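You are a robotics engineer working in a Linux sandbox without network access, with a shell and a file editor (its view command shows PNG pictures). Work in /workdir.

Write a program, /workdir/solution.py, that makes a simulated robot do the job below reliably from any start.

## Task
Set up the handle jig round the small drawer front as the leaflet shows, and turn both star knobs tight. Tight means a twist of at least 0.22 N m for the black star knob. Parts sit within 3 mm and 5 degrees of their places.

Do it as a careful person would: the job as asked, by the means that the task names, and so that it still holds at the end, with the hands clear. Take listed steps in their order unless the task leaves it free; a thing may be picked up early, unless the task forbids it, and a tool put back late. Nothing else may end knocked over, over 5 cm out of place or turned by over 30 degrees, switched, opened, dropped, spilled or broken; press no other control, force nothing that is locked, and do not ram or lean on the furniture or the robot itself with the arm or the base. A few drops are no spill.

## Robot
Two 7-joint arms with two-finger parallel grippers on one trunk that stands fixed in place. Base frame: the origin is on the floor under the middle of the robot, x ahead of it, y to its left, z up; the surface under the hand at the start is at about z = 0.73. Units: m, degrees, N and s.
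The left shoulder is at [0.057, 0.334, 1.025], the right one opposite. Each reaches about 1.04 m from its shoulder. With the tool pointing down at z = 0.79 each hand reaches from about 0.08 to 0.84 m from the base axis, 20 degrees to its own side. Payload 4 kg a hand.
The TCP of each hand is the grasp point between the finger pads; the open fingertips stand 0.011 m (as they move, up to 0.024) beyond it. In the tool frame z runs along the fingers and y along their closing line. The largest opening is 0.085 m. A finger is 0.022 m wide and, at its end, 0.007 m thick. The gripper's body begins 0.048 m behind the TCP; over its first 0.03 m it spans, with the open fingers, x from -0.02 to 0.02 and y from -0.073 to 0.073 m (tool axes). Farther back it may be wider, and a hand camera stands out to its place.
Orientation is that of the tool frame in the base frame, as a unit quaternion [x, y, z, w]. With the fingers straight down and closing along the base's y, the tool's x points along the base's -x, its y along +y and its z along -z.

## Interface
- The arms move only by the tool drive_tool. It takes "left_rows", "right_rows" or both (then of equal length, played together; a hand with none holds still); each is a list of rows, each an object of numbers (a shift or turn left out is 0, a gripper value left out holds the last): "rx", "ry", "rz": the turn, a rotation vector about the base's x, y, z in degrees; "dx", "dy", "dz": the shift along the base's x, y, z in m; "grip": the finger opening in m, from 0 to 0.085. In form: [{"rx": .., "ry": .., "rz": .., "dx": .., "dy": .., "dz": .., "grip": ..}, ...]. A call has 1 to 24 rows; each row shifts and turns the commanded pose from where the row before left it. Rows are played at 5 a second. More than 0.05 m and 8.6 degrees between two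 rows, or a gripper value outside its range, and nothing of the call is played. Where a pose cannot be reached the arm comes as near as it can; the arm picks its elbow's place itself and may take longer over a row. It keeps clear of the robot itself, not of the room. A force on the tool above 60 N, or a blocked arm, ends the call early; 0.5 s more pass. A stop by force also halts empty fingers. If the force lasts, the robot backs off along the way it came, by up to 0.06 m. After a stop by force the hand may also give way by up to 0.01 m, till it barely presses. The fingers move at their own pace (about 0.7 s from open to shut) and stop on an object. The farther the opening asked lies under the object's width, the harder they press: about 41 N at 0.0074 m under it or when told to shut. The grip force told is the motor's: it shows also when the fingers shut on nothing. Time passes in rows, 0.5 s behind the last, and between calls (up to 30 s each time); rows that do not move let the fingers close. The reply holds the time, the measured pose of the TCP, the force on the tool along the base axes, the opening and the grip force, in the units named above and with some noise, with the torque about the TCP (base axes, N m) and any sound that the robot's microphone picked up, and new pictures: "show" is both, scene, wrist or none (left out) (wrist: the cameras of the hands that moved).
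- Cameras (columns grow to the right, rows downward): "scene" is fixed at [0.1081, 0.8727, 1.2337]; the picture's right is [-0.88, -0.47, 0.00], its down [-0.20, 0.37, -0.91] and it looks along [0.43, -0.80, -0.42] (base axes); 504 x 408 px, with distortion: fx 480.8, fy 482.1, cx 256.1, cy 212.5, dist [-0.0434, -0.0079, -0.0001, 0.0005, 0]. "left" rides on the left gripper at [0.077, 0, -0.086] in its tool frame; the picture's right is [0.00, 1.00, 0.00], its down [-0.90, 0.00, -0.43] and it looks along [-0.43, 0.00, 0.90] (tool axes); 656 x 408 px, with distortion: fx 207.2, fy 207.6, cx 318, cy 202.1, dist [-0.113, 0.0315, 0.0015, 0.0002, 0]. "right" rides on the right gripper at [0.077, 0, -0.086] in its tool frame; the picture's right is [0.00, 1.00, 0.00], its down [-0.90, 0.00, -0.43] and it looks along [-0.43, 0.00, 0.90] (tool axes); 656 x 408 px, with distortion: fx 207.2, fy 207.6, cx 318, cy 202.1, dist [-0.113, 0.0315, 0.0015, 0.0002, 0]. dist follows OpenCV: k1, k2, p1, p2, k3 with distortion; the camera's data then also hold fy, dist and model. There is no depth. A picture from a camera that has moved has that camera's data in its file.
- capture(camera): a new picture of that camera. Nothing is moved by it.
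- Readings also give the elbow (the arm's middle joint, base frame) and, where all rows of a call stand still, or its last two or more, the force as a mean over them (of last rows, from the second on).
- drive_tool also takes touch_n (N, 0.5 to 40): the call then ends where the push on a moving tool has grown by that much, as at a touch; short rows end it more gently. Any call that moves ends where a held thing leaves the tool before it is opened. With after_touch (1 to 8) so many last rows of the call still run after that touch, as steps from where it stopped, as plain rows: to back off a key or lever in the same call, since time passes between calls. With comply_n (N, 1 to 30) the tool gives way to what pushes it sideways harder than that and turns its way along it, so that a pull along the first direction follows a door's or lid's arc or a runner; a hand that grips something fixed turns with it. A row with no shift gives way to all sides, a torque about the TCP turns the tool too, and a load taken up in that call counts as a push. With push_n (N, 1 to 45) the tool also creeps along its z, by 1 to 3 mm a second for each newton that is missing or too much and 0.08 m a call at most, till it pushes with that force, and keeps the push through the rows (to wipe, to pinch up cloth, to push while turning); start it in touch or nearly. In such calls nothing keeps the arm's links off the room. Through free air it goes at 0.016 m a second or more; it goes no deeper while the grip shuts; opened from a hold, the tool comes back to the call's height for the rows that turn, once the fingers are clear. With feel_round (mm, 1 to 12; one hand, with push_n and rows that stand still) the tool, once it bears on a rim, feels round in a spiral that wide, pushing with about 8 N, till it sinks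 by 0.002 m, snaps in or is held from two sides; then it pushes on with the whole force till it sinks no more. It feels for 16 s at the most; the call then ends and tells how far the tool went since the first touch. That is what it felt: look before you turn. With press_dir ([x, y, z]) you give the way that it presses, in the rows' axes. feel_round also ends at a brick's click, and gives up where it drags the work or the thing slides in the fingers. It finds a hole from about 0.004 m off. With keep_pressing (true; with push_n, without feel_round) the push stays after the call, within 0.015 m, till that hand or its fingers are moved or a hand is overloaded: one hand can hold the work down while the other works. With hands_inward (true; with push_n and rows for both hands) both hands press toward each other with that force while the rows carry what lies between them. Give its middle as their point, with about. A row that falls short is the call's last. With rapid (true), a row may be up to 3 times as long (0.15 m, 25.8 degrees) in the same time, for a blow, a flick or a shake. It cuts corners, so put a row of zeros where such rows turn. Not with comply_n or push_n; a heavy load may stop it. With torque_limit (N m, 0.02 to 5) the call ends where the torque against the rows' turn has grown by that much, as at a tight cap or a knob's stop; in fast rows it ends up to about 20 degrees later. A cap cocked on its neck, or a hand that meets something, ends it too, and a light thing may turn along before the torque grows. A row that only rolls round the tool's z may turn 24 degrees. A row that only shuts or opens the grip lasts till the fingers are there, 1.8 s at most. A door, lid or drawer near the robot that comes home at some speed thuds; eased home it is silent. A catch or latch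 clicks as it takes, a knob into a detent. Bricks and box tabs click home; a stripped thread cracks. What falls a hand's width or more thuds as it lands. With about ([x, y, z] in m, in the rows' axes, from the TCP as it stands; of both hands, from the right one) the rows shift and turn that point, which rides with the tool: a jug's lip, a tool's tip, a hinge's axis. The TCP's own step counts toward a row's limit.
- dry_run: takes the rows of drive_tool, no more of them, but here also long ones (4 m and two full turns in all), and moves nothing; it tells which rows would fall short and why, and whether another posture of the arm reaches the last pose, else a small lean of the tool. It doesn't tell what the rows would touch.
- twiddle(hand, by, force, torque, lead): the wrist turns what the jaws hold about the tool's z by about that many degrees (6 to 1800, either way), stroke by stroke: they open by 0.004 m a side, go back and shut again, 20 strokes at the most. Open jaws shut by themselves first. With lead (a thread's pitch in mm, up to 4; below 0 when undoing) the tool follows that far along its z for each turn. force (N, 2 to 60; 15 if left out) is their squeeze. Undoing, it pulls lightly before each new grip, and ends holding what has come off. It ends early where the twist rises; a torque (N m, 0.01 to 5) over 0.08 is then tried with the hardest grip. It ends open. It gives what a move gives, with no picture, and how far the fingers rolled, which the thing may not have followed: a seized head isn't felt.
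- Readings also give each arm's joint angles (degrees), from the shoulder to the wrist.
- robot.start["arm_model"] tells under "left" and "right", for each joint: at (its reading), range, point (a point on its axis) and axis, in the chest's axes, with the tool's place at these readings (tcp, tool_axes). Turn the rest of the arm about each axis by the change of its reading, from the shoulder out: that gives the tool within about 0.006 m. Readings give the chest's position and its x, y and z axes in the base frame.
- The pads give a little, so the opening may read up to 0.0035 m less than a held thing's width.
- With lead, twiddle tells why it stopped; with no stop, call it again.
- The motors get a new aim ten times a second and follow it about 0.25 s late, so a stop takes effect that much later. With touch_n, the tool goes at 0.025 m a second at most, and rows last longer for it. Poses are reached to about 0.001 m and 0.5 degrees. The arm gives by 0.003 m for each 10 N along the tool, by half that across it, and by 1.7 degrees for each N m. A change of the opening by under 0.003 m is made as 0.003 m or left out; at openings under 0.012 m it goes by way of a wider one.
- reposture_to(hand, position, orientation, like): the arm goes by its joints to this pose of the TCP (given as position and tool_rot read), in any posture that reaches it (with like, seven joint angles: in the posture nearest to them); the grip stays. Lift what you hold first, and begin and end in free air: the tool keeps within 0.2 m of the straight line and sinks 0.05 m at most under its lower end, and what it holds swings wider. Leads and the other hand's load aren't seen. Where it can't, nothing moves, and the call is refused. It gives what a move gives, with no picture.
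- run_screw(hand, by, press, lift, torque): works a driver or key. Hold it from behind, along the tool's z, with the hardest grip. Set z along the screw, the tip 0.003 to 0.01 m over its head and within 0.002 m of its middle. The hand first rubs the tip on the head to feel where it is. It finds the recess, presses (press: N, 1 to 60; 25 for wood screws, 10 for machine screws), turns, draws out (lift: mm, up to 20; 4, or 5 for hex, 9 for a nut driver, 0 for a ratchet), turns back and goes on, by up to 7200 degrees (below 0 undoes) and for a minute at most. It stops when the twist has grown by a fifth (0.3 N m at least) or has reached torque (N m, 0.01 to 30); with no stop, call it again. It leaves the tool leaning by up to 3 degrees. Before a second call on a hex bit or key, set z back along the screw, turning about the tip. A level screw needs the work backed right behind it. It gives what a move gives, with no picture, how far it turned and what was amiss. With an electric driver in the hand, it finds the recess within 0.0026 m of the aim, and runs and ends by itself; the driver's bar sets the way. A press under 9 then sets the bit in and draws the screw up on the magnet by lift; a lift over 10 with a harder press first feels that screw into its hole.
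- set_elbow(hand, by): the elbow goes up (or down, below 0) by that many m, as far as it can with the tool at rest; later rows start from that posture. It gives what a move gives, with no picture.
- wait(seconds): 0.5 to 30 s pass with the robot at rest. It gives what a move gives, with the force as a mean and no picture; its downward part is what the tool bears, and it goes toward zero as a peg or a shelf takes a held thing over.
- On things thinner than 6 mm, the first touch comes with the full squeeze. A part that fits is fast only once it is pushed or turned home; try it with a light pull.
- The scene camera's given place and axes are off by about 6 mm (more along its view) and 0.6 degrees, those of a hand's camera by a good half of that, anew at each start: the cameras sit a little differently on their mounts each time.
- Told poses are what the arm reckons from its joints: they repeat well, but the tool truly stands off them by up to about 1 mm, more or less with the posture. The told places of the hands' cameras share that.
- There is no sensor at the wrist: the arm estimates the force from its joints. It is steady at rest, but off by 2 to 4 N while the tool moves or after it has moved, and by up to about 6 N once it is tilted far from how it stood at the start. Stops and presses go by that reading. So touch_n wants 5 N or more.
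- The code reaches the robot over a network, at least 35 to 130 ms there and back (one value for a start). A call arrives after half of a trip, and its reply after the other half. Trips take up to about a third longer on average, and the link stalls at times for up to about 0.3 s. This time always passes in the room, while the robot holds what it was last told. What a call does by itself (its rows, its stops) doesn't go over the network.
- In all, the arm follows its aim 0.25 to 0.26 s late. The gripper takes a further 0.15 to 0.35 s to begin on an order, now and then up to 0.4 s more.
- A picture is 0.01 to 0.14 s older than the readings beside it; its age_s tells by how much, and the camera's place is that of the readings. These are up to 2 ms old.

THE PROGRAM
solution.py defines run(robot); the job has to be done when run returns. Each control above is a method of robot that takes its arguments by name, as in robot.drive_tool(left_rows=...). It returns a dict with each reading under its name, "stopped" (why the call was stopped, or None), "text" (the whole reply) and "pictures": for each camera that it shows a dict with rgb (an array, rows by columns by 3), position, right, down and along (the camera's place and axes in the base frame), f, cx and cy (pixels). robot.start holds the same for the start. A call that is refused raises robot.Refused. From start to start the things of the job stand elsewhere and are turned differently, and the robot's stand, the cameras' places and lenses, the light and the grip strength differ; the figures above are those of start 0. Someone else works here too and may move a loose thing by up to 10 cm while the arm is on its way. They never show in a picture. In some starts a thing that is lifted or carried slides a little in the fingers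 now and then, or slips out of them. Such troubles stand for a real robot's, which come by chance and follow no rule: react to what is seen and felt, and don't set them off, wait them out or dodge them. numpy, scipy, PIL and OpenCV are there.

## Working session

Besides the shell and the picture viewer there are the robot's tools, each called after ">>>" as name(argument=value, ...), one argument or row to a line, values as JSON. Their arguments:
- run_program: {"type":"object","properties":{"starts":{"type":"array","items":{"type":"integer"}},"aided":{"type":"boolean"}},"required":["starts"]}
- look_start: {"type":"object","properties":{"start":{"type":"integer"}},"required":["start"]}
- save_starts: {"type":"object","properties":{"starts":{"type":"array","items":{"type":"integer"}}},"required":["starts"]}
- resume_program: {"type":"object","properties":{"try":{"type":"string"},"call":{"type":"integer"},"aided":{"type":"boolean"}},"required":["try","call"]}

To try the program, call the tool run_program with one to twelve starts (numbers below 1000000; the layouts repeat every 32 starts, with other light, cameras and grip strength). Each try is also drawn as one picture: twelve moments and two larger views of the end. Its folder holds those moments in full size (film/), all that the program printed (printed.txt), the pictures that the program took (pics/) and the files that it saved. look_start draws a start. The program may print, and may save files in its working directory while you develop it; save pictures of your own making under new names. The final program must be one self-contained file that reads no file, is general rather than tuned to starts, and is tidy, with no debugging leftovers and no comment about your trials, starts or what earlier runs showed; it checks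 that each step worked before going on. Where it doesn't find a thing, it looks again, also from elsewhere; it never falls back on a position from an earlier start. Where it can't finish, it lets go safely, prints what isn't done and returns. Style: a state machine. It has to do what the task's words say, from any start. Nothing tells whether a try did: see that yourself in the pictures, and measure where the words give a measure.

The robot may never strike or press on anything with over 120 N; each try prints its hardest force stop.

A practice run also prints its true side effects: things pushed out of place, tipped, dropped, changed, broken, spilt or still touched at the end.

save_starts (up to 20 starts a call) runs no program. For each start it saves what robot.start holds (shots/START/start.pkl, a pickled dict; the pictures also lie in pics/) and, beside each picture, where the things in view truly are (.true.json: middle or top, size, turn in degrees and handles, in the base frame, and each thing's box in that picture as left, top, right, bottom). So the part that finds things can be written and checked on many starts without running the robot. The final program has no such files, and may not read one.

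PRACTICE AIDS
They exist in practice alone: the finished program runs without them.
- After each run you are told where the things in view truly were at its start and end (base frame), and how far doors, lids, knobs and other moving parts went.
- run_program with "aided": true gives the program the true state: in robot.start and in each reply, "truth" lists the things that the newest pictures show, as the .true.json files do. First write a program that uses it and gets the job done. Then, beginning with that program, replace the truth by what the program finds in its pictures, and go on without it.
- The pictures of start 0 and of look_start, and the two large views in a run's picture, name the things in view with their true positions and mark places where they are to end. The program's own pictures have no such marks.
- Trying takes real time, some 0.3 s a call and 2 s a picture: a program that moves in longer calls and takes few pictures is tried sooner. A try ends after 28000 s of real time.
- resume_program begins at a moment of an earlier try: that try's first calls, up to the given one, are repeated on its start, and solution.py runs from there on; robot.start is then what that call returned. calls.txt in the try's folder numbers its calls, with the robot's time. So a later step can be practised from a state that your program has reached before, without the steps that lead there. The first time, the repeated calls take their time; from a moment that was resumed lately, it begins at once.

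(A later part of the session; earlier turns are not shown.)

```bash
cd /workdir && ls && wc -l src/* && cat build.sh && cat /tmp/t.py
```

```text
build.sh
dev
pics
runs
shots
solution.py
src
start0
v
   73 src/10_geometry.py
  165 src/15_kit.py
  121 src/20_view.py
  168 src/30_fit.py
  253 src/40_find.py
  162 src/45_bench.py
  144 src/50_hand.py
  301 src/60_plan.py
  424 src/70_job.py
 1811 total
#!/bin/bash
# usage: build.sh [final] | build.sh dev [RUN_DIR CALL STATE] 
cd /workdir
cat src/[0-9]*.py > solution.py
if [ "$1" = dev ]; then
  cat dev/hook.py >> solution.py
  if [ -n "$2" ]; then
    python - "$2" "$3" "$4" >> solution.py <<'PY'
import sys,pickle,base64
d=pickle.load(open(f'runs/{sys.argv[1]}/dev.pkl','rb'))['states']; n=int(sys.argv[2])
k=[k for k in d if k[0]==n][-1]
print('RESUME =',(n,sys.argv[3] or k[1],base64.b85encode(d[k])))
PY
  fi
fi
if [ "$1" = dev ] && [ -n "$INJ" ]; then echo "_INJ.update($INJ); MOST_SETBACKS = 60" >> solution.py; fi
python -c "import ast;ast.parse(open('solution.py').read())" && wc solution.py
exec(open('/workdir/dev/why.py').read())
for run,a,b,kind,P,yaw in (('024_start57',459,557,FRONT,[.497,-.126,.758],-4),('024_start54',600,700,BAR,[.672,.01,.75],0)):
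    J=loadrun(run,b); V=views(J,a,b); B=J.bench; B.loose=[]; g=ground_map(V,B.bodies())
    S=Search(kind,V,B.bodies(),g); T=resting(kind,np.array(P),yaw,90,TABLE_Z)
    x=S.examine(identify,T); print('true',fmt(x.T),x.score,S.stands_free(x),len(in_sight(V,T[:3,3],g)),len(V))
    W=best_views(V,T[:3,3],6); print(edge_match(kind,x.T,W,B.bodies()),area_match(kind,x.T,W,B.bodies()))
    for r in islice(sightings(kind,90,TABLE_Z,V,S.taken),6):
        x=S.examine(identify,r.T); print('  ',fmt(r.T),round(r.score,2),S.stands_free(r),'->',fmt(x.T),round(x.score,2))
```

```bash
cd /workdir && cat src/10_geometry.py src/15_kit.py src/20_view.py
```

```text
from dataclasses import dataclass, replace
from functools import cache, cached_property
from itertools import chain, islice, product

import cv2
import numpy as np
from scipy.spatial.transform import Rotation

MM = 0.001
UP = np.array([0.0, 0.0, 1.0])
FINGERS_DOWN = np.diag([-1.0, 1.0, -1.0])


# ---------------------------------------------------------------------------------------------- geometry

def unit(v):
    return v / (np.linalg.norm(v, axis=-1, keepdims=True) + 1e-12)


def pose(position=(0, 0, 0), rotation=np.eye(3)):
    T = np.eye(4)
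    T[:3, :3], T[:3, 3] = rotation, position
    return T


def euler(yaw=0.0, pitch=0.0, roll=0.0):
    return Rotation.from_euler('ZYX', [yaw, pitch, roll], degrees=True).as_matrix()


def spin(rotation_vector):
    return cv2.Rodrigues(np.asarray(rotation_vector, float))[0]


def shifted(T, shift):
    return pose(T[:3, 3] + shift, T[:3, :3])


def apply(T, points):
    return np.asarray(points) @ T[:3, :3].T + T[:3, 3]


def carried(poses, points):
    """The points as each of many poses carries them: [pose, point, axis]."""
    return np.einsum('nij,pj->npi', poses[:, :3, :3], points, optimize=True) + poses[:, None, :3, 3]


def inverse(T):
    return pose(-T[:3, :3].T @ T[:3, 3], T[:3, :3].T)


def between(T, other, share):
    turn = Rotation.from_matrix(other[:3, :3] @ T[:3, :3].T).as_rotvec()
    return pose(T[:3, 3] + share * (other - T)[:3, 3], spin(share * turn) @ T[:3, :3])


def angle_between(a, b):
    return np.degrees(np.arccos(np.clip(np.sum(unit(a) * unit(b), axis=-1), -1, 1)))


def turn_between(T, other):
    return np.degrees(Rotation.from_matrix(T[:3, :3].T @ other[:3, :3]).magnitude())


def tool_pose(position, yaw, pitch=0.0, roll=0.0):
    """Fingers down at zero angles; a positive pitch raises the hand's camera."""
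    return pose(position, euler(yaw, pitch, roll) @ FINGERS_DOWN)


def tool_angles(T):
    """How a tool is leant from straight down (a rotation vector's x and y) and its yaw before that, in degrees."""
    lean = unit(np.cross(-UP, T[:3, 2])) * angle_between(-UP, T[:3, 2])
    level = spin(np.radians(-lean)) @ T[:3, :3] @ FINGERS_DOWN
    return np.r_[lean[:2], np.degrees(np.arctan2(level[1, 0], level[0, 0]))]


# ---------------------------------------------------------------------------------------------- the kit (sizes in mm)

def circle(radius, x=0.0, y=0.0, lobes=0, swell=0.0, corners=32):
    turn = np.arange(corners) * 2 * np.pi / corners
    return (radius + swell * np.cos(lobes * turn))[:, None] * np.c_[-np.sin(turn), np.cos(turn)] + [x, y]


def rectangle(width, length):
    return np.array([[1, -1], [1, 1], [-1, 1], [-1, -1]]) * [width / 2, length / 2]


class Prism:
    """An outline drawn out along z: its corners, its bounding planes and points along its edges."""

    def __init__(self, outline, bottom, top, bevel=0.0, hole=False):
        outline, bottom, top, bevel = np.asarray(outline) * MM, bottom * MM, top * MM, bevel * MM
        ring = np.c_[outline, np.zeros(len(outline))]
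        self.corners = np.vstack([ring + bottom * UP, ring + top * UP])
        sides = np.roll(ring, -1, axis=0) - ring
        outward = unit(np.cross(sides, UP))
        self.planes = np.vstack([outward, UP, -UP])
        self.offsets = (self.corners @ self.planes.T).max(axis=0)
        outward = -outward if hole else outward
        edges = []
        for index, (corner, side, normal) in enumerate(zip(ring, sides, outward)):
            count = int(np.clip(np.linalg.norm(side) / 0.003, 1, 24))
            for share in (np.arange(count) + 0.5) / count:
                for level, face in ((top, UP), (bottom, -UP)):
                    point = corner + share * side + level * UP - 0.3 * bevel * (face + normal)
                    edges.append(np.r_[point, unit(side), face, normal, hole])
            if not hole:
                for level in np.arange(bottom + 0.002, top - 0.0015, 0.0025):
                    edges.append(np.r_[corner + level * UP, UP, outward[index - 1], normal, hole])
        self.edges = np.array(edges)

    def distance(self, points):
        """Roughly how far points lie outside it; below zero inside."""
        return (points @ self.planes.T - self.offsets).max(axis=1)

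    def crossing(self, eye, points):
        """Where the lines from an eye through points enter it, as shares of the way; inf if they miss it."""
        rate = (points - eye) @ self.planes.T
        share = (self.offsets - 0.0002 - self.planes @ eye) / np.where(np.abs(rate) < 1e-12, 1e-12, rate)
        enter = np.where(rate < 0, share, -np.inf).max(axis=1)
        return np.where(enter < np.where(rate >= 0, share, np.inf).min(axis=1), enter, np.inf)


class Kind:
    """A sort of thing. Its frame lies in its middle, z up as it sits in the jig, y along its length.

    rests: the angles about y at which it can lie still; fold: its symmetry about z (0 if round);
    flips: whether it is the same upside down; depth: how far below its top the fingertips take it;
    drop: from how far above its seat it may be let go; perch: how high above the table its own support holds it.
    """

    def __init__(self, name, material, prisms, holes=(), rests=(0,), fold=0, flips=False, depth=0.0, drop=0.0, perch=0.0):
        self.name, self.material, self.prisms, self.holes = name, material, prisms, holes
        self.rests, self.fold, self.flips = rests, fold, flips
        self.depth, self.drop, self.perch = depth * MM, drop * MM, perch * MM
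        self.corners = np.vstack([prism.corners for prism in prisms])
        self.size = np.ptp(self.corners, axis=0)
        self.radius = np.linalg.norm(self.corners, axis=1).max()
        self.long = self.size[1] > 0.1
        self.across = np.eye(3)[0 if self.long else 1]
        self.width = self.size @ self.across
        self.edges = np.vstack([prism.edges for prism in (*prisms, *holes)])
        self.edge_owner = np.concatenate([np.full(len(prism.edges), n) for n, prism in enumerate((*prisms, *holes))])
        self.points = self.edges[self.edge_owner < len(prisms), :3]

    def bottom(self, T):
        return apply(T, self.corners)[:, 2].min()

    def twins(self, T, like=None):
        """The poses that look the same as this one. Those of a round thing begin with x upward, or as in another pose."""
        if self.fold == 0:
            first = (UP if like is None else like[:3, 0]) @ T[:3, :3]
            T = T @ pose(rotation=euler(np.degrees(np.arctan2(first[1], first[0]))))
        count = self.fold or 24
        return np.array([T @ pose(rotation=euler(360 * n / count, over)) for n in range(count) for over in (0, 180)[:1 + self.flips]])


def bore(radius, half_height, x=0.0, y=0.0):
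    return Prism(circle(radius, x, y, corners=16), -half_height, half_height, hole=True)


def bush(name, material, bore_radius):
    return Kind(name, material, [Prism(circle(10.2), -0.5, 11.5, 0.5), Prism(circle(6.6), -11.5, -0.5, 0.5)],
                [bore(bore_radius, 11.5)], rests=(0, 180, 90), depth=9.5)


DOG_HOLES = [(38.5, -54.5), (38.5, 54.5), (0, -95.5), (0, 95.5)]
FENCE_X, DOWELS, STUDS, BUSH_PITCH = -38.5, (-45, 45), (-125, 125), 32
KNOB_RUN = 6.6 * MM

BASE = Kind('base', 'wood', [Prism(rectangle(144, 300), -12, 12)],
            [bore(8.9, 12, x, y) for x, y in DOG_HOLES] + [bore(5.9, 12, FENCE_X, y) for y in DOWELS]
            + [bore(3.5, 12, x, y) for x in (-56, 56) for y in (-135, 135)], fold=1)
RACK = Kind('rack', 'wood', [Prism(rectangle(110, 260), -12, 12)], fold=2)
STAND = Kind('fence stand', 'wood', [Prism(rectangle(30, 150), -8.5, 8.5)], [bore(5.9, 8.5, 0, y) for y in DOWELS], fold=2)
STUD = Kind('stud', 'silver', [Prism(circle(4), -21.5, 21.5)])
PEG = Kind('washer peg', 'wood', [Prism(circle(7), -12, -2), Prism(circle(3), -2, 5.5)])
DOG = Kind('brass dog', 'brass', [Prism(circle(10), 1.2, 16.8, 1.2), Prism(circle(7.6), -16.8, 1.2, 1)],
           rests=(0, 180, 83), depth=12.5)
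FENCE = Kind('fence', 'beech', [Prism(rectangle(20, 140), -2.5, 15.5)]
             + [Prism(circle(4.7, 0, y, corners=16), -15.5, -2.5, 1) for y in DOWELS],
             rests=(0, 180, 90), fold=2, depth=13, perch=4)
FRONT = Kind('drawer front', 'beech', [Prism(rectangle(56, 170), -9, 9)], rests=(0, 90), fold=2, flips=True, depth=6, drop=8)
SPACER = Kind('spacer block', 'brown', [Prism(rectangle(32, 32), -9.5, 9.5, 1)], [bore(4.7, 9.5)],
              rests=(0, 90), fold=4, flips=True, depth=14)
BAR = Kind('guide bar', 'red', [Prism(rectangle(40, 290), -6, 6, 1)],
           [bore(4.5, 6, 0, y) for y in STUDS] + [bore(7.4, 6, 0, n * BUSH_PITCH) for n in range(-2, 3)],
           rests=(0, 90), fold=2, flips=True, depth=10, drop=3, perch=6)
BLACK_BUSH = bush('black bush', 'black', 4)
SILVER_BUSH = bush('silver bush', 'silver', 2.3)
WASHER = Kind('washer', 'silver', [Prism(circle(12), -2, 2, 0.5)], [bore(4.8, 2)], flips=True, depth=5, drop=6, perch=34)
KNOB = Kind('star knob', 'black', [Prism(circle(18.5, lobes=5, swell=1.7, corners=40), -3, 10.5, 1.5), Prism(circle(9.3), -10.5, -3)],
            [bore(4.3, 10.5)], rests=(0, 180, 90, 35), fold=5, depth=13)


class Body:
    """A thing in the room, and how well the pictures bore it out."""

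    def __init__(self, kind, T, score=0.0):
        self.kind, self.T, self.score = kind, T, score

    @property
    def position(self):
        return self.T[:3, 3]

    @property
    def upright(self):
        return self.T[2, 2] > 0.8 or (self.kind.flips and self.T[2, 2] < -0.8)

    def distance(self, points):
        """Roughly how far points lie outside its solid; below zero inside."""
        local = apply(inverse(self.T), points)
        solid = np.min([prism.distance(local) for prism in self.kind.prisms], axis=0)
        return np.max([solid] + [-hole.distance(local * [1, 1, 0]) for hole in self.kind.holes], axis=0)


class Slot:
    """A place in the jig: the leaflet's step, the thing's pose in the base's frame, and how far it slides in.

    aim: how far off its middle the thing is put, within its play, to leave room for the drawer front.
    seen: the pose, also in the base's frame, in which the thing has been seen to sit there.
    """

    def __init__(self, step, kind, place, travel, aim=(0, 0)):
        self.step, self.kind, self.local, self.travel = step, kind, pose(np.array(place) * MM), travel * MM
        self.aim, self.seen = np.r_[aim, 0] * MM, None

    def fits(self, seen):
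        """Whether a pose in the base's frame lies within 3 mm and 5 degrees of this place."""
        turned = angle_between(seen[:3, 2], UP) if self.kind.fold in (0, 5) else turn_between(seen, self.local)
        return np.linalg.norm(seen[:3, 3] - self.local[:3, 3]) < 0.003 and turned < 5


def leaflet():
    return ([Slot(2, DOG, (x, y, 10.8), 18, (0.4, 0) if x else (0, np.sign(y) * 0.4)) for x, y in DOG_HOLES]
            + [Slot(3, FENCE, (FENCE_X, 0, 14.5), 13, (-0.4, 0)), Slot(4, FRONT, (0, 0, 21), 18)]
            + [Slot(5, SPACER, (0, y, 21.5), 43) for y in STUDS] + [Slot(6, BAR, (0, 0, 37), 24)]
            + [Slot(7, SILVER_BUSH if n else BLACK_BUSH, (0, n * BUSH_PITCH, 43.5), 11) for n in (0, -2, 2)]
            + [Slot(8, WASHER, (0, y, 45), 12) for y in STUDS] + [Slot(9, KNOB, (0, y, 64.1), 1.4) for y in STUDS])


# ---------------------------------------------------------------------------------------------- pictures

def tip_reach(gap):
    """How far the fingertips stand beyond the TCP at an opening."""
    return np.interp(gap, [0.02, 0.03, 0.04, 0.056, 0.066, 0.085], [0.0241, 0.0235, 0.0221, 0.0196, 0.0173, 0.0107])


def finger_sections(gap):
    """One finger from its tip back to the palm, as sections: half width, inner y, outer y, z (tool axes)."""
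    inner, tip = gap / 2, tip_reach(gap)
    return np.array([[0.011, inner, inner + 0.008, tip], [0.011, inner, inner + 0.011, tip - 0.006],
                     [0.011, inner, inner + 0.015, tip - 0.036], [0.0195, inner, inner + 0.016, tip - 0.039],
                     [0.0195, inner, inner + 0.032, tip - 0.046], [0.02, 0.0, max(inner + 0.032, 0.062), -0.064],
                     [0.038, 0.0, 0.055 + 0.2 * gap, -0.075]])


def ramp(value, zero, one):
    return np.clip((value - zero) / (one - zero), 0, 1)


def table_colour(rgb):
    """The usual colour of the green table top in a picture."""
    pixels = rgb[:rgb.shape[0] // 2].reshape(-1, 3).astype(float)
    red, green, blue = pixels.T
    greenish = (green > 1.12 * red) & (green > 0.95 * blue) & (green > 30)
    return np.median(pixels[greenish], axis=0) if greenish.sum() > 3000 else np.full(3, np.nan)


def materials(rgb, table):
    """How much each pixel looks like each material (0..255), judged by its colour beside that of the table."""
    tint = np.log((cv2.GaussianBlur(rgb.astype(np.float32), (0, 0), 0.7) + 3) / (table + 3).astype(np.float32))
    light = tint[..., 1]
    red, blue = tint[..., 0] - light, tint[..., 2] - light

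    def near(first, last, spread):
        (r0, b0), (r1, b1) = first, last
        share = np.clip(((red - r0) * (r1 - r0) + (blue - b0) * (b1 - b0)) / ((r1 - r0) ** 2 + (b1 - b0) ** 2), 0, 1)
        return ramp(np.hypot(red - r0 - share * (r1 - r0), blue - b0 - share * (b1 - b0)), 1.5 * spread, 0.5 * spread)

    scores = {
        'table': ramp(red - 0.25 * np.minimum(-blue, 0.2), 0.13, 0.07) * ramp(blue, -0.3, -0.2) * ramp(blue, 0.17, 0.11)
        * ramp(light, -1.5, -1.1),
        'shadow': ramp(light, -0.9, -1.2) * ramp(red, 0.3, 0.2),
        'brass': ramp(-blue - 0.8 * np.maximum(red - 0.45, 0), 0.38, 0.58) * ramp(light, -1.2, -0.8),
        'silver': np.maximum(near((0.17, 0.13), (0.23, 0.19), 0.085) * ramp(light, -0.55, -0.25), ramp(rgb.min(axis=2), 225.0, 240.0)),
        'black': near((0.16, 0.13), (0.25, 0.22), 0.12) * ramp(light, -0.15, -0.45),
        'brown': near((0.38, 0.1), (0.72, -0.25), 0.13) * ramp(light, 0.45, 0.2),
        'wood': near((0.3, 0.0), (0.52, -0.26), 0.12) * ramp(light, -0.3, 0.1),
        'red': ramp(red + 1.5 * np.clip(blue, -0.4, 0.15), 0.6, 0.85)}
    scores['beech'] = scores['wood'] * ramp(red - 0.5 * blue, 0.33, 0.45)
    return {name: (255 * score).astype(np.uint8) for name, score in scores.items()}


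class View:
    """One picture of a hand's camera, with the corrections known for that camera."""

    def __init__(self, picture, hand, tool, gap):
        self.rgb = np.ascontiguousarray(picture['rgb'], np.uint8)
        self.hand, self.told_tool, self.gap = hand, tool, gap
        self.told = pose(picture['position'], np.array([picture['right'], picture['down'], picture['along']]).T)
        self.focal = np.array([picture['f'], picture.get('fy', picture['f'])])
        self.centre = np.array([picture['cx'], picture['cy']])
        self.dist = np.array(picture.get('dist', np.zeros(5)), float)
        self.mask_mount = self.mask = None

    @property
    def tool(self):
        return shifted(self.told_tool, self.hand.offset)

    @property
    def camera(self):
        return shifted(self.told, self.hand.offset) @ self.hand.mount

    @cached_property
    def material(self):
        return materials(self.rgb, self.hand.table_colour)

    @property
    def clear(self):
        """255 where the picture shows the room, 0 where it shows the hand itself or is too near its rim."""
        if self.mask_mount is not self.hand.mount:
            covered = np.zeros(self.rgb.shape[:2], np.uint8)
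            sections = finger_sections(self.gap)
            for side in (-1, 1):
                rims = [[(x, side * y, z) for x in (-half, half) for y in (inner, outer)] for half, inner, outer, z in sections]
                for near, far in zip(rims, rims[1:]):
                    fill_hull(covered, self.project(apply(self.tool, near + far)))
            covered = cv2.dilate(covered, np.ones((3, 3)), iterations=1 if self.hand.calibrated else 14)
            covered[:3], covered[-45:], covered[:, :3], covered[:, -3:] = 1, 1, 1, 1
            self.mask_mount, self.mask = self.hand.mount, np.where(covered, 0, 255).astype(np.uint8)
        return self.mask

    def pixels(self, local):
        """Pixel places of points in the camera's frame; far outside the picture for points it cannot see."""
        depth = np.maximum(local[..., 2], 1e-4)
        x, y = local[..., 0] / depth, local[..., 1] / depth
        k1, k2, p1, p2, k3 = self.dist.tolist()
        r2 = np.minimum(x * x + y * y, 9.0)
        radial = 1 + r2 * (k1 + r2 * (k2 + r2 * k3))
        u = x * radial + 2 * p1 * x * y + p2 * (r2 + 2 * x * x)
        v = y * radial + p1 * (r2 + 2 * y * y) + 2 * p2 * x * y
        return np.stack([u * float(self.focal[0]) + float(self.centre[0]),
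                         v * float(self.focal[1]) + float(self.centre[1])], axis=-1)

    def project(self, points):
        return self.pixels(apply(inverse(self.camera), points))

    def sees(self, points):
        return sample(self.clear, self.project(np.reshape(points, (1, -1, 3))))[0] > 250


def sample(image, pixels):
    """An image's values at a 2-d array of pixel places; zero outside it."""
    return cv2.remap(image, np.clip(pixels, -9, 9999).astype(np.float32), None, cv2.INTER_LINEAR)


def fill_hull(image, points, value=1):
    hull = cv2.convexHull(np.round(np.clip(points, -2000, 3000) * 8).astype(np.int32))
    cv2.fillConvexPoly(image, hull, value, shift=3)
```

```bash
cd /workdir && cat src/30_fit.py src/40_find.py
```

```text
# ---------------------------------------------------------------------------------------------- fitting things to pictures

CONTRAST = np.array([[2.0, 0.0, 0.33], [-2.0, -1.5, 0.34], [0.0, 1.5, 0.33]], np.float32)


def hidden(eye, points, bodies):
    """Which points lie behind one of these bodies."""
    behind = np.zeros(len(points), bool)
    way = points - eye
    for body in bodies:
        share = np.clip(way @ (body.position - eye) / np.sum(way * way, axis=1), 0, 1)
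        if np.any(np.linalg.norm(eye + share[:, None] * way - body.position, axis=1) < body.kind.radius):
            back = inverse(body.T)
            for prism in body.kind.prisms:
                behind |= prism.crossing(apply(back, eye), apply(back, points)) < 0.995
    return behind


def visible_edges(kind, T, view, others):
    """Edge points of a thing that a picture should show: points, outward directions, which are outline, which holes."""
    eye = apply(inverse(T), view.camera[:3, 3])
    point, tangent, first, second, hole = np.split(kind.edges, [3, 6, 9, 12], axis=1)
    hole, sight = hole[:, 0] > 0, unit(eye - point)
    facing_first, facing_second = np.sum(sight * first, axis=1), np.sum(sight * second, axis=1)
    rim, shows_first, shows_second = tangent[:, 2] == 0, facing_first > 0, facing_second > 0
    outline = ~hole & (shows_first != shows_second)
    crease = ~hole & rim & (facing_first > 0.15) & (facing_second > 0.15) & (kind.material not in ('black', 'silver'))
    if kind.material == 'silver':
        # Bright steel mirrors the table in its sides: only the faces that look upward stand out.
        shows_first, shows_second = shows_first & (first @ T[2, :3] > 0.2), shows_second & (second @ T[2, :3] > 0.2)
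        outline = ~hole & (shows_first != shows_second) & (rim | outline)
    chosen = np.flatnonzero(outline | crease | (hole & shows_first & (facing_first > 0.45)))
    seen, outline = np.ones(len(chosen), bool), outline[chosen]
    for number, prism in enumerate(kind.prisms if len(kind.prisms) > 1 else ()):
        share = np.where(kind.edge_owner[chosen] == number, np.inf, prism.crossing(eye, point[chosen]))
        seen &= share > 0.999
        outline &= np.isinf(share)
    world = apply(T, point[chosen])
    if len(chosen):
        seen &= view.sees(world) & ~hidden(view.camera[:3, 3], world, others)
    chosen = chosen[seen]
    outward = unit(np.cross(sight[chosen], tangent[chosen]))
    away = np.where(shows_first[chosen, None], second[chosen], first[chosen])
    outward *= np.sign(np.sum(outward * away, axis=1))[:, None]
    return world[seen], tangent[chosen] @ T[:3, :3].T, outward @ T[:3, :3].T, outline[seen], hole[chosen]


class Trace:
    """The edges of a thing as found in one picture, searched for within some pixels of where they should be."""

    def __init__(self, kind, T, view, reach, others=()):
        self.view = view
        self.points, tangent, outward, self.outline, hole = visible_edges(kind, T, view, others)
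        count, self.worth = len(self.points), np.where(self.outline, 1.0, 0.6)
        self.weight, self.miss, self.slope = np.zeros(count), np.zeros(count), np.zeros((count, 3))
        if count == 0:
            return
        pixel = view.project(self.points)
        motion = (view.project(self.points[:, None] + 1e-5 * np.eye(3)) - pixel[:, None]) / 1e-5
        normal = unit(np.einsum('ni,nij->nj', tangent, motion))[:, ::-1] * [1, -1]
        normal *= np.sign(np.einsum('ni,nij,nj->n', outward, motion, normal))[:, None]
        self.slope = np.einsum('nij,nj->ni', motion, normal)
        offsets = np.arange(-reach - 3, reach + 3.1, 0.5)
        line = pixel[:, None] + offsets[:, None] * normal[:, None]
        beside = 0.7 * normal[:, None, ::-1] * [1, -1]
        colour = sum(sample(view.rgb, line + n * beside).astype(np.float32) for n in (-1, 0, 1)) / 3
        step = (colour[:, 4:] + colour[:, 3:-1] - colour[:, 1:-3] - colour[:, :-4]) / 2
        steepness = np.linalg.norm(step @ CONTRAST, axis=2)
        steepness = np.where(hole[:, None], np.maximum(-step.mean(axis=2), 0), steepness)
        contrast = (steepness / (colour[:, 2:-2].mean(axis=2) + 25))[:, 4:-4]
        own = sample(view.material[kind.material], line) / 255.0
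        inside, outside = (own[:, :-12] + own[:, 2:-10]) / 2, (own[:, 10:-2] + own[:, 12:]) / 2
        quality = ramp(contrast, 0.015, 0.16) ** 0.7 * (0.25 + 0.75 * inside)
        quality *= np.where(self.outline[:, None], 1 - 0.6 * outside, 1) * (sample(view.clear, line)[:, 6:-6] > 250)
        before, here, after = steepness[:, 3:-5], steepness[:, 4:-4], steepness[:, 5:-3]
        quality *= (here >= before) & (here > after)
        merit = quality * (1 + contrast) * np.exp(-0.5 * (offsets[6:-6] / (0.8 * reach)) ** 2)
        best = np.arange(count), merit.argmax(axis=1)
        bend = np.minimum(before[best] - 2 * here[best] + after[best], -1e-6)
        self.miss = offsets[6:-6][best[1]] + 0.25 * np.clip((before[best] - after[best]) / bend, -1, 1)
        self.weight = quality[best] * self.worth

    def jacobian(self, T):
        """How the misses answer to a shift of the thing and a turn about its middle."""
        return np.c_[self.slope, np.cross(self.points - T[:3, 3], self.slope)]


def robust(weight, miss, reach):
    return weight / (1 + (miss / (0.25 * reach)) ** 2) / (0.3 * reach) ** 2


def fit(kind, T, views, slack, others=(), reaches=(6, 4, 3, 2, 2), axes=np.eye(3)):
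    """The pose near T that suits the pictures best. slack: how far it may be off (mm and degrees, along axes)."""
    frame = np.kron(np.eye(2), axes)
    stiffness = frame @ np.diag((np.asarray(slack) * np.repeat([MM, np.pi / 180], 3)) ** -2.0) @ frame.T
    moved = np.zeros(6)
    for reach in reaches:
        traces = [Trace(kind, T, view, reach, others) for view in views]
        jacobian = np.vstack([trace.jacobian(T) for trace in traces])
        miss, weight = (np.concatenate([getattr(trace, name) for trace in traces]) for name in ('miss', 'weight'))
        step = np.zeros(6)
        for _ in range(4):
            weighted = jacobian.T * robust(weight, miss - jacobian @ step, reach)
            step = np.linalg.solve(weighted @ jacobian + stiffness, weighted @ miss - stiffness @ moved)
        moved += step
        T = pose(T[:3, 3] + step[:3], spin(step[3:]) @ T[:3, :3])
    return T


def edge_match(kind, T, views, others=()):
    """The share of a thing's edges that the pictures bear out."""
    traces = [Trace(kind, T, view, 2, others) for view in views]
    found = sum(np.sum(np.minimum(2 * trace.weight, trace.worth) * np.exp(-0.5 * (trace.miss / 0.8) ** 2)) for trace in traces)
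    return found / (sum(trace.worth.sum() for trace in traces) + 10)


def area_match(kind, T, views, others=()):
    """How well a thing's own colour fills its shape in the pictures, and keeps out of the rim round it (-1..1)."""
    inside, outside = [], []
    for view in views:
        shapes = [apply(T, prism.corners) for prism in kind.prisms]
        if kind.material == 'silver':
            shapes = [corners[np.argsort(corners[:, 2])[len(corners) // 2:]] for corners in shapes]
        shapes = [view.project(corners) for corners in shapes]
        low = np.clip(np.vstack(shapes).min(axis=0) - 5, 0, view.rgb.shape[1::-1]).astype(int)
        high = np.clip(np.vstack(shapes).max(axis=0) + 6, 0, view.rgb.shape[1::-1]).astype(int)
        if np.any(high <= low):
            continue
        window = slice(low[1], high[1]), slice(low[0], high[0])
        own, clear = view.material[kind.material][window], view.clear[window].copy()
        covered = np.zeros_like(clear)
        for shape in shapes:
            fill_hull(covered, shape - low)
        inside.append(own[(covered > 0) & (clear > 0)])
        outside.append(own[(cv2.dilate(covered, np.ones((7, 7))) > covered) & (clear > 0)])
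    inside, outside = (np.concatenate([*values, np.zeros(5)]).mean() / 255 for values in (inside, outside))
    return inside - outside


def calibrate(hand, base, views, others=()):
    """Fits the base's pose and the way that a hand's camera sits on its mount. Returns the pose as that hand sees it."""
    stiffness = np.diag(np.r_[0.02, 0.02, 0.0005, 0.001, 0.001, 0.1, np.full(3, 0.005), np.full(3, 0.01)] ** -2.0)
    moved = np.zeros(12)
    for reach in (10, 8, 6, 4, 3, 2, 2, 2):
        traces = [Trace(BASE, base, view, reach, others) for view in views]
        step = np.zeros(12)
        wobbles = [np.zeros(3) for _ in traces]
        for _ in range(4):
            matrix, vector, parts = stiffness.copy(), -stiffness @ moved, []
            for trace, wobble in zip(traces, wobbles):
                camera = trace.view.camera
                turned = np.c_[trace.slope, np.cross(trace.points - camera[:3, 3], trace.slope)]
                jacobian = np.c_[trace.jacobian(base), -turned @ np.kron(np.eye(2), camera[:3, :3])]
                weight = robust(trace.weight, trace.miss - jacobian @ step - trace.slope @ wobble, reach)
                # The arm stands a little off its told pose, differently in each posture.
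                absorb = np.linalg.solve(trace.slope.T * weight @ trace.slope + np.eye(3) / 0.0003 ** 2, trace.slope.T * weight)
                weighted = jacobian.T * weight - jacobian.T * weight @ trace.slope @ absorb
                matrix, vector = matrix + weighted @ jacobian, vector + weighted @ trace.miss
                parts.append((absorb, trace.miss, jacobian))
            step = np.linalg.solve(matrix, vector)
            wobbles = [absorb @ (miss - jacobian @ step) for absorb, miss, jacobian in parts]
        moved += step
        base = pose(base[:3, 3] + step[:3], spin(step[3:6]) @ base[:3, :3])
        hand.mount = hand.mount @ pose(step[6:9], spin(step[9:]))
    hand.calibrated = True
    return base


# ---------------------------------------------------------------------------------------------- finding things

TABLE_Z, TALL = 0.730, 1.5
CELL = 0.002
MAP_ORIGIN, MAP_SHAPE = np.array([0.16, -0.68]), (440, 680)
ROBOT_SIDE = 56
SURE, LIKELY = 0.6, 0.42


def lay_out(views, pictures, z):
    """Lays one grey picture of each view on the map at a height: their mean (0..1), with near, steep views counting most."""
    total, weights = np.zeros((2, *MAP_SHAPE), np.float32)
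    for view, picture in zip(views, pictures):
        eye = view.camera[:3, 3]
        low, high = (np.clip((eye[:2] + way * (eye[2] - z) - MAP_ORIGIN) // (4 * CELL), 0, np.array(MAP_SHAPE) // 4).astype(int)
                     for way in (-1.5, 1.5))
        x, y = np.meshgrid(*[MAP_ORIGIN[n] + CELL * (4 * np.arange(low[n], high[n]) + 1.5) for n in (0, 1)], indexing='ij')
        points = np.dstack([x, y, np.full_like(x, z)])
        distance = np.linalg.norm(points - eye, axis=-1)
        pixels, weight = (cv2.resize(coarse.astype(np.float32), None, fx=4, fy=4) for coarse in
                          (view.project(points), ramp((eye[2] - z) / distance, 0.55, 1) / distance ** 2))
        window = slice(4 * low[0], 4 * high[0]), slice(4 * low[1], 4 * high[1])
        weights[window] += weight * sample(view.clear, pixels)
        total[window] += weight * sample(np.minimum(picture, view.clear), pixels)
    return total / (weights + 300)


def footprint(kind, T, origin=MAP_ORIGIN, shape=MAP_SHAPE):
    covered = np.zeros(shape, np.uint8)
    for prism in kind.prisms:
        fill_hull(covered, ((apply(T, prism.corners)[:, :2] - origin) / CELL)[:, ::-1])
    return covered


def grown(mask, cells):
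    return cv2.dilate(mask, cv2.getStructuringElement(cv2.MORPH_ELLIPSE, (2 * cells + 1,) * 2))


def resting(kind, place, heading, rest, support):
    T = pose(rotation=euler(heading, rest))
    return shifted(T, np.r_[place[:2], support - kind.bottom(T)])


def levelled(kind, T):
    """A pose turned into one in which the thing lies still by itself, if it is near enough to one."""
    for rest in (*kind.rests, *(180 - rest for rest in kind.rests if kind.flips)):
        upward = euler(0, rest)[2] * (np.sign(T[2, 0]) * -1 if rest % 180 and kind.fold in (2, 4) else 1)
        if rest % 180 and kind.fold in (0, 5):
            upward = np.r_[unit(T[2, :2]) * np.sin(np.radians(rest)), np.cos(np.radians(rest))]
        if angle_between(T[:3, :3] @ upward, UP) < (2 if kind.long else 5):
            return pose(T[:3, 3], spin(np.cross(T[:3, :3] @ upward, UP)) @ T[:3, :3])
    return T


def settled(kind, T):
    """A pose made level, and put down on the table or its perch, where it is near enough to that to be so."""
    T = levelled(kind, T)
    height = kind.bottom(T) - TABLE_Z
    support = min((0, kind.perch * (T[2, 2] > 0.999)), key=lambda support: abs(height - support))
    return shifted(T, (support - height) * UP) if height < 0 or abs(height - support) < 0.0028 else T


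def sightings(kind, rest, support, views, taken):
    """Where the map of a thing's colour best shows its shape, if it rests in that way at that height: rough bodies."""
    level = support + 1.6 * resting(kind, (0, 0), 0, rest, 0)[2, 3]
    plan = lay_out(views, [view.material[kind.material] for view in views], level) * (taken == 0)
    half = int(kind.radius / CELL) + 5
    span = 180 if rest else 360 / max(kind.fold, 2) if kind.fold else 1
    best, best_heading = np.zeros((2, *MAP_SHAPE), np.float32)
    for heading in np.linspace(0, span, int(np.ceil(span / np.clip(np.degrees(0.006 / kind.radius), 3, 20))), endpoint=False):
        inner = footprint(kind, pose(rotation=euler(heading, rest)), -half * CELL, (2 * half + 1,) * 2).astype(np.float32)
        ring = grown(inner, 4) - grown(inner, 1)
        answer = cv2.filter2D(plan, -1, inner / inner.sum() - 0.8 * ring / ring.sum(), borderType=cv2.BORDER_CONSTANT)
        best_heading[answer > best] = heading
        best = np.maximum(best, answer)
    while best.max() > 0.12:
        cell = np.unravel_index(best.argmax(), MAP_SHAPE)
        T = resting(kind, MAP_ORIGIN + CELL * np.array(cell), best_heading[cell], rest, support)
        yield Body(kind, T, best[cell])
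        best[grown(footprint(kind, T), 3) > 0] = 0


def best_views(views, point, count):
    near = sorted((view for view in views if view.sees(point)[0]), key=lambda view: np.linalg.norm(view.camera[:3, 3] - point))
    return near[:count]


def likeness(kind, T, views, others):
    return 0.7 * edge_match(kind, T, views, others) + 0.3 * area_match(kind, T, views, others)


def merit(kind, T, views, others):
    """How well a pose suits the pictures, less a share if it sinks into the table or other things, or floats above them."""
    height, points = kind.bottom(T) - TABLE_Z, apply(T, kind.points)
    near = [body for body in others if np.linalg.norm(body.position - T[:3, 3]) < body.kind.radius + kind.radius + 0.01]
    gaps = [body.distance(points).min() for body in near]
    sunk = -min([height] + [gap for gap, body in zip(gaps, near) if kind.long or body.kind is not RACK])
    floats = min([height, abs(height - kind.perch)] + gaps)
    return likeness(kind, T, views, others) - 0.3 * ramp(sunk, 0.002, 0.008) - 0.3 * ramp(floats, 0.003, 0.009)


def identify(kind, rough, views, others):
    """Fits a thing near a rough pose, trying it either way up or either way round. Returns the best as a body."""
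    views, best = best_views(views, rough[:3, 3], 6), Body(kind, rough)
    guesses = [rough]
    if rough[2, 2] < 0.9:
        guesses = [pose(rough[:3, 3], euler(turn) @ rough[:3, :3]) for turn in ((0, 180) if kind.long else range(0, 360, 30))]
    elif 180 in kind.rests:
        guesses.append(rough @ pose(rotation=euler(0, 180)))
    for guess in guesses if views else ():
        T = fit(kind, guess, views, [8, 8, 1.5, 1, 1, 15], others)
        score = merit(kind, T, views, others) if kind.depth else likeness(kind, T, views, others)
        if score > best.score:
            best = Body(kind, settled(kind, T), score)
    return best


def tumbles(kind, rough):
    """Poses at the place of a rough one that are tilted in every way."""
    most = 180 if 180 in kind.rests else 90
    if kind.long:
        turns = [euler(roll=end) @ euler(0, side) for end in range(-18, 19, 9) for side in np.arange(-most, most, 22.5)]
    else:
        turns = [euler(bearing, tilt) @ euler(turn) for tilt in range(0, most + 1, 30)
                 for bearing in np.linspace(0, 360, max(1, round(12 * np.sin(np.radians(tilt)))), endpoint=False)
                 for turn in np.arange(0, 360 / kind.fold if kind.fold else 1, 36)]
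    return [rough @ pose(rotation=turn) for turn in turns]


def identify_tumbled(kind, rough, views, others):
    """Fits a thing near a rough pose, however it may lean. Returns the best as a body."""
    views, poses = best_views(views, rough[:3, 3], 6), tumbles(kind, rough)
    if len(views) < 2:
        return Body(kind, rough)
    for seen_in, reaches, keep in ((views[:3], (10 if kind.long else 7, 5, 3), 6), (views, (5, 4, 3, 2, 2), 1)):
        poses = [fit(kind, T, seen_in, [6, 6, 6, 12, 12, 12], others, reaches) for T in poses]
        poses = sorted(poses, key=lambda T: -merit(kind, T, seen_in, others))[:keep]
    leans = levelled(kind, poses[0]) is poses[0]
    return Body(kind, settled(kind, poses[0]), merit(kind, poses[0], views, others) - 0.06 * leans)


def overlap(body, other):
    """Whether the core of one body lies inside another."""
    core = np.outer([-0.3, 0, 0.3], [0, body.kind.size[1], 0]) + 0.1 * body.kind.size[2] * UP
    core = apply(inverse(other.T) @ body.T, core)
    return any(prism.distance(core).min() < 0 for prism in other.kind.prisms)


def best_of(candidates, count, known, least_score):
    """Up to so many of the candidates that show best and do not lie in each other or in known bodies."""
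    found = []
    for body in sorted(candidates, key=lambda body: -body.score):
        if body.score > least_score and len(found) < count and not any(overlap(body, other) for other in known + found):
            found.append(body)
    return found


def in_sight(views, point, ground):
    """The views in which nothing tall stands before a point."""
    def blocked(eye):
        line = np.linspace(point, eye, 40)[4:]
        cells = np.clip((line[line[:, 2] < TABLE_Z + 0.15, :2] - MAP_ORIGIN) / CELL, 0, np.array(MAP_SHAPE) - 1).astype(int)
        return np.sum(ground[cells[:, 0], cells[:, 1]] == TALL) > 1
    return [view for view in views if not blocked(view.camera[:3, 3])]


class Search:
    """The search for things of one kind besides those that are known. ground: the map of what else stands about."""

    def __init__(self, kind, views, known, ground):
        self.kind, self.views, self.known, self.ground = kind, views, known, ground
        self.taken = np.zeros(MAP_SHAPE, np.uint8)
        self.taken[:ROBOT_SIDE - 5] = 1
        for body in known:
            if body.kind.material == kind.material or (body.kind is RACK and kind.material == 'beech'):
                self.taken |= grown(footprint(body.kind, body.T), 1)

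    def stands_free(self, body):
        inner = footprint(body.kind, body.T)
        around = self.ground[grown(inner, 7) > grown(inner, 3)]
        return np.mean(around < TABLE_Z + MM) > 0.45 and np.mean(self.ground[inner > 0] == TALL) < 0.4

    def spots(self, rest, support, count):
        found = islice(sightings(self.kind, rest, TABLE_Z + support, self.views, self.taken), 30)
        return list(islice(filter(self.stands_free, found), count))

    def examine(self, method, T):
        return method(self.kind, T, in_sight(self.views, T[:3, 3], self.ground), self.known)

    def resting(self, count):
        """Candidates that lie level, on the table or on other things; the search ends once enough are sure."""
        kind, candidates = self.kind, []
        levels = [{kind.perch, 0}] + [{height * MM} for height in (24, 12, 42, 55) if kind.depth]
        for supports, rest in product(levels, [rest for rest in kind.rests if rest != 180]):
            if len(best_of(candidates, count, self.known, SURE)) < count:
                candidates += [self.examine(identify, rough.T) for support in supports for rough in self.spots(rest, support, count + 3)]
        return candidates

    def tumbled(self, count):
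        """Candidates that may lean on other things in any way."""
        places = []
        for rough in sorted((rough for support in np.arange(0, 0.066, 0.008) for rough in self.spots(0, support, count + 2)),
                            key=lambda rough: -rough.score):
            if all(np.linalg.norm((rough.T - T)[:2, 3]) > 0.015 or abs((rough.T - T)[2, 3]) > 0.012 for T in places):
                places.append(rough.T)
        found = [self.examine(identify_tumbled, T) for T in places[:count + 3]]
        return [body for body in found if body.score > LIKELY and self.stands_free(body)]


def find_base(views):
    """The base, as well as it can be told before the cameras are calibrated; None if it is not seen."""
    spots = islice(sightings(BASE, 0, TABLE_Z, views, np.zeros(MAP_SHAPE)), 1)
    guesses = [rough.T @ pose(rotation=euler(turn)) for rough in spots for turn in (0, 180)]
    near = best_views(views, guesses[0][:3, 3], 8) if guesses else []
    scores = [np.mean([likeness(BASE, fit(BASE, T, [view], [8, 8, 3, 1, 1, 3], reaches=(10, 6, 4, 2)), [view], ()) for view in near])
              for T in guesses if near]
    return Body(BASE, guesses[int(np.argmax(scores))], max(scores)) if scores and max(scores) > 0.5 else None


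def fit_held(kind, T, view, slack):
    """The pose of a part between the fingers, and how well it shows. slack: mm across the pads and along the fingers."""
    loose = kind is KNOB
    T = fit(kind, T, [view], [slack[0], 2 if loose else 0.7, slack[1], 0.3, 0.3, 8 if loose else 1], axes=view.tool[:3, :3])
    return T, likeness(kind, T, [view], ())


def explained(view, bodies):
    """255 where a picture shows the table, deep shadow or one of these bodies."""
    known = np.zeros(view.rgb.shape[:2], np.uint8)
    for body in bodies:
        for prism in body.kind.prisms:
            corners = apply(inverse(view.camera) @ body.T, prism.corners)
            if corners[:, 2].min() > 0.01:
                fill_hull(known, view.pixels(corners), 255)
    return np.maximum(np.maximum(grown(known, 3), view.material['table']), view.material['shadow'])


def ground_map(views, bodies):
    """How high the things other than these bodies may stand on the table: the lowest level seen to be empty."""
    empty = [explained(view, bodies) for view in views]
    height = np.full(MAP_SHAPE, TALL, np.float32)
    for z in TABLE_Z + np.array([100, 80, 66, 54, 44, 36, 28, 20, 12]) * MM:
        height[lay_out(views, empty, z) > 0.1] = z
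    height[lay_out(views, empty, TABLE_Z + 0.004) > 0.35] = TABLE_Z
    height = cv2.morphologyEx(height, cv2.MORPH_OPEN, np.ones((3, 3)))
    unseen = cv2.morphologyEx((height == TALL).astype(np.uint8), cv2.MORPH_CLOSE, np.ones((13, 13)))
    # Only what is broad, as a wall or the leaflet, is taken to be tall.
    height[unseen > 0] = TABLE_Z + 0.12
    height[cv2.morphologyEx(unseen, cv2.MORPH_OPEN, np.ones((35, 35))) > 0] = TALL
    height[:ROBOT_SIDE] = TABLE_Z
    return height
```

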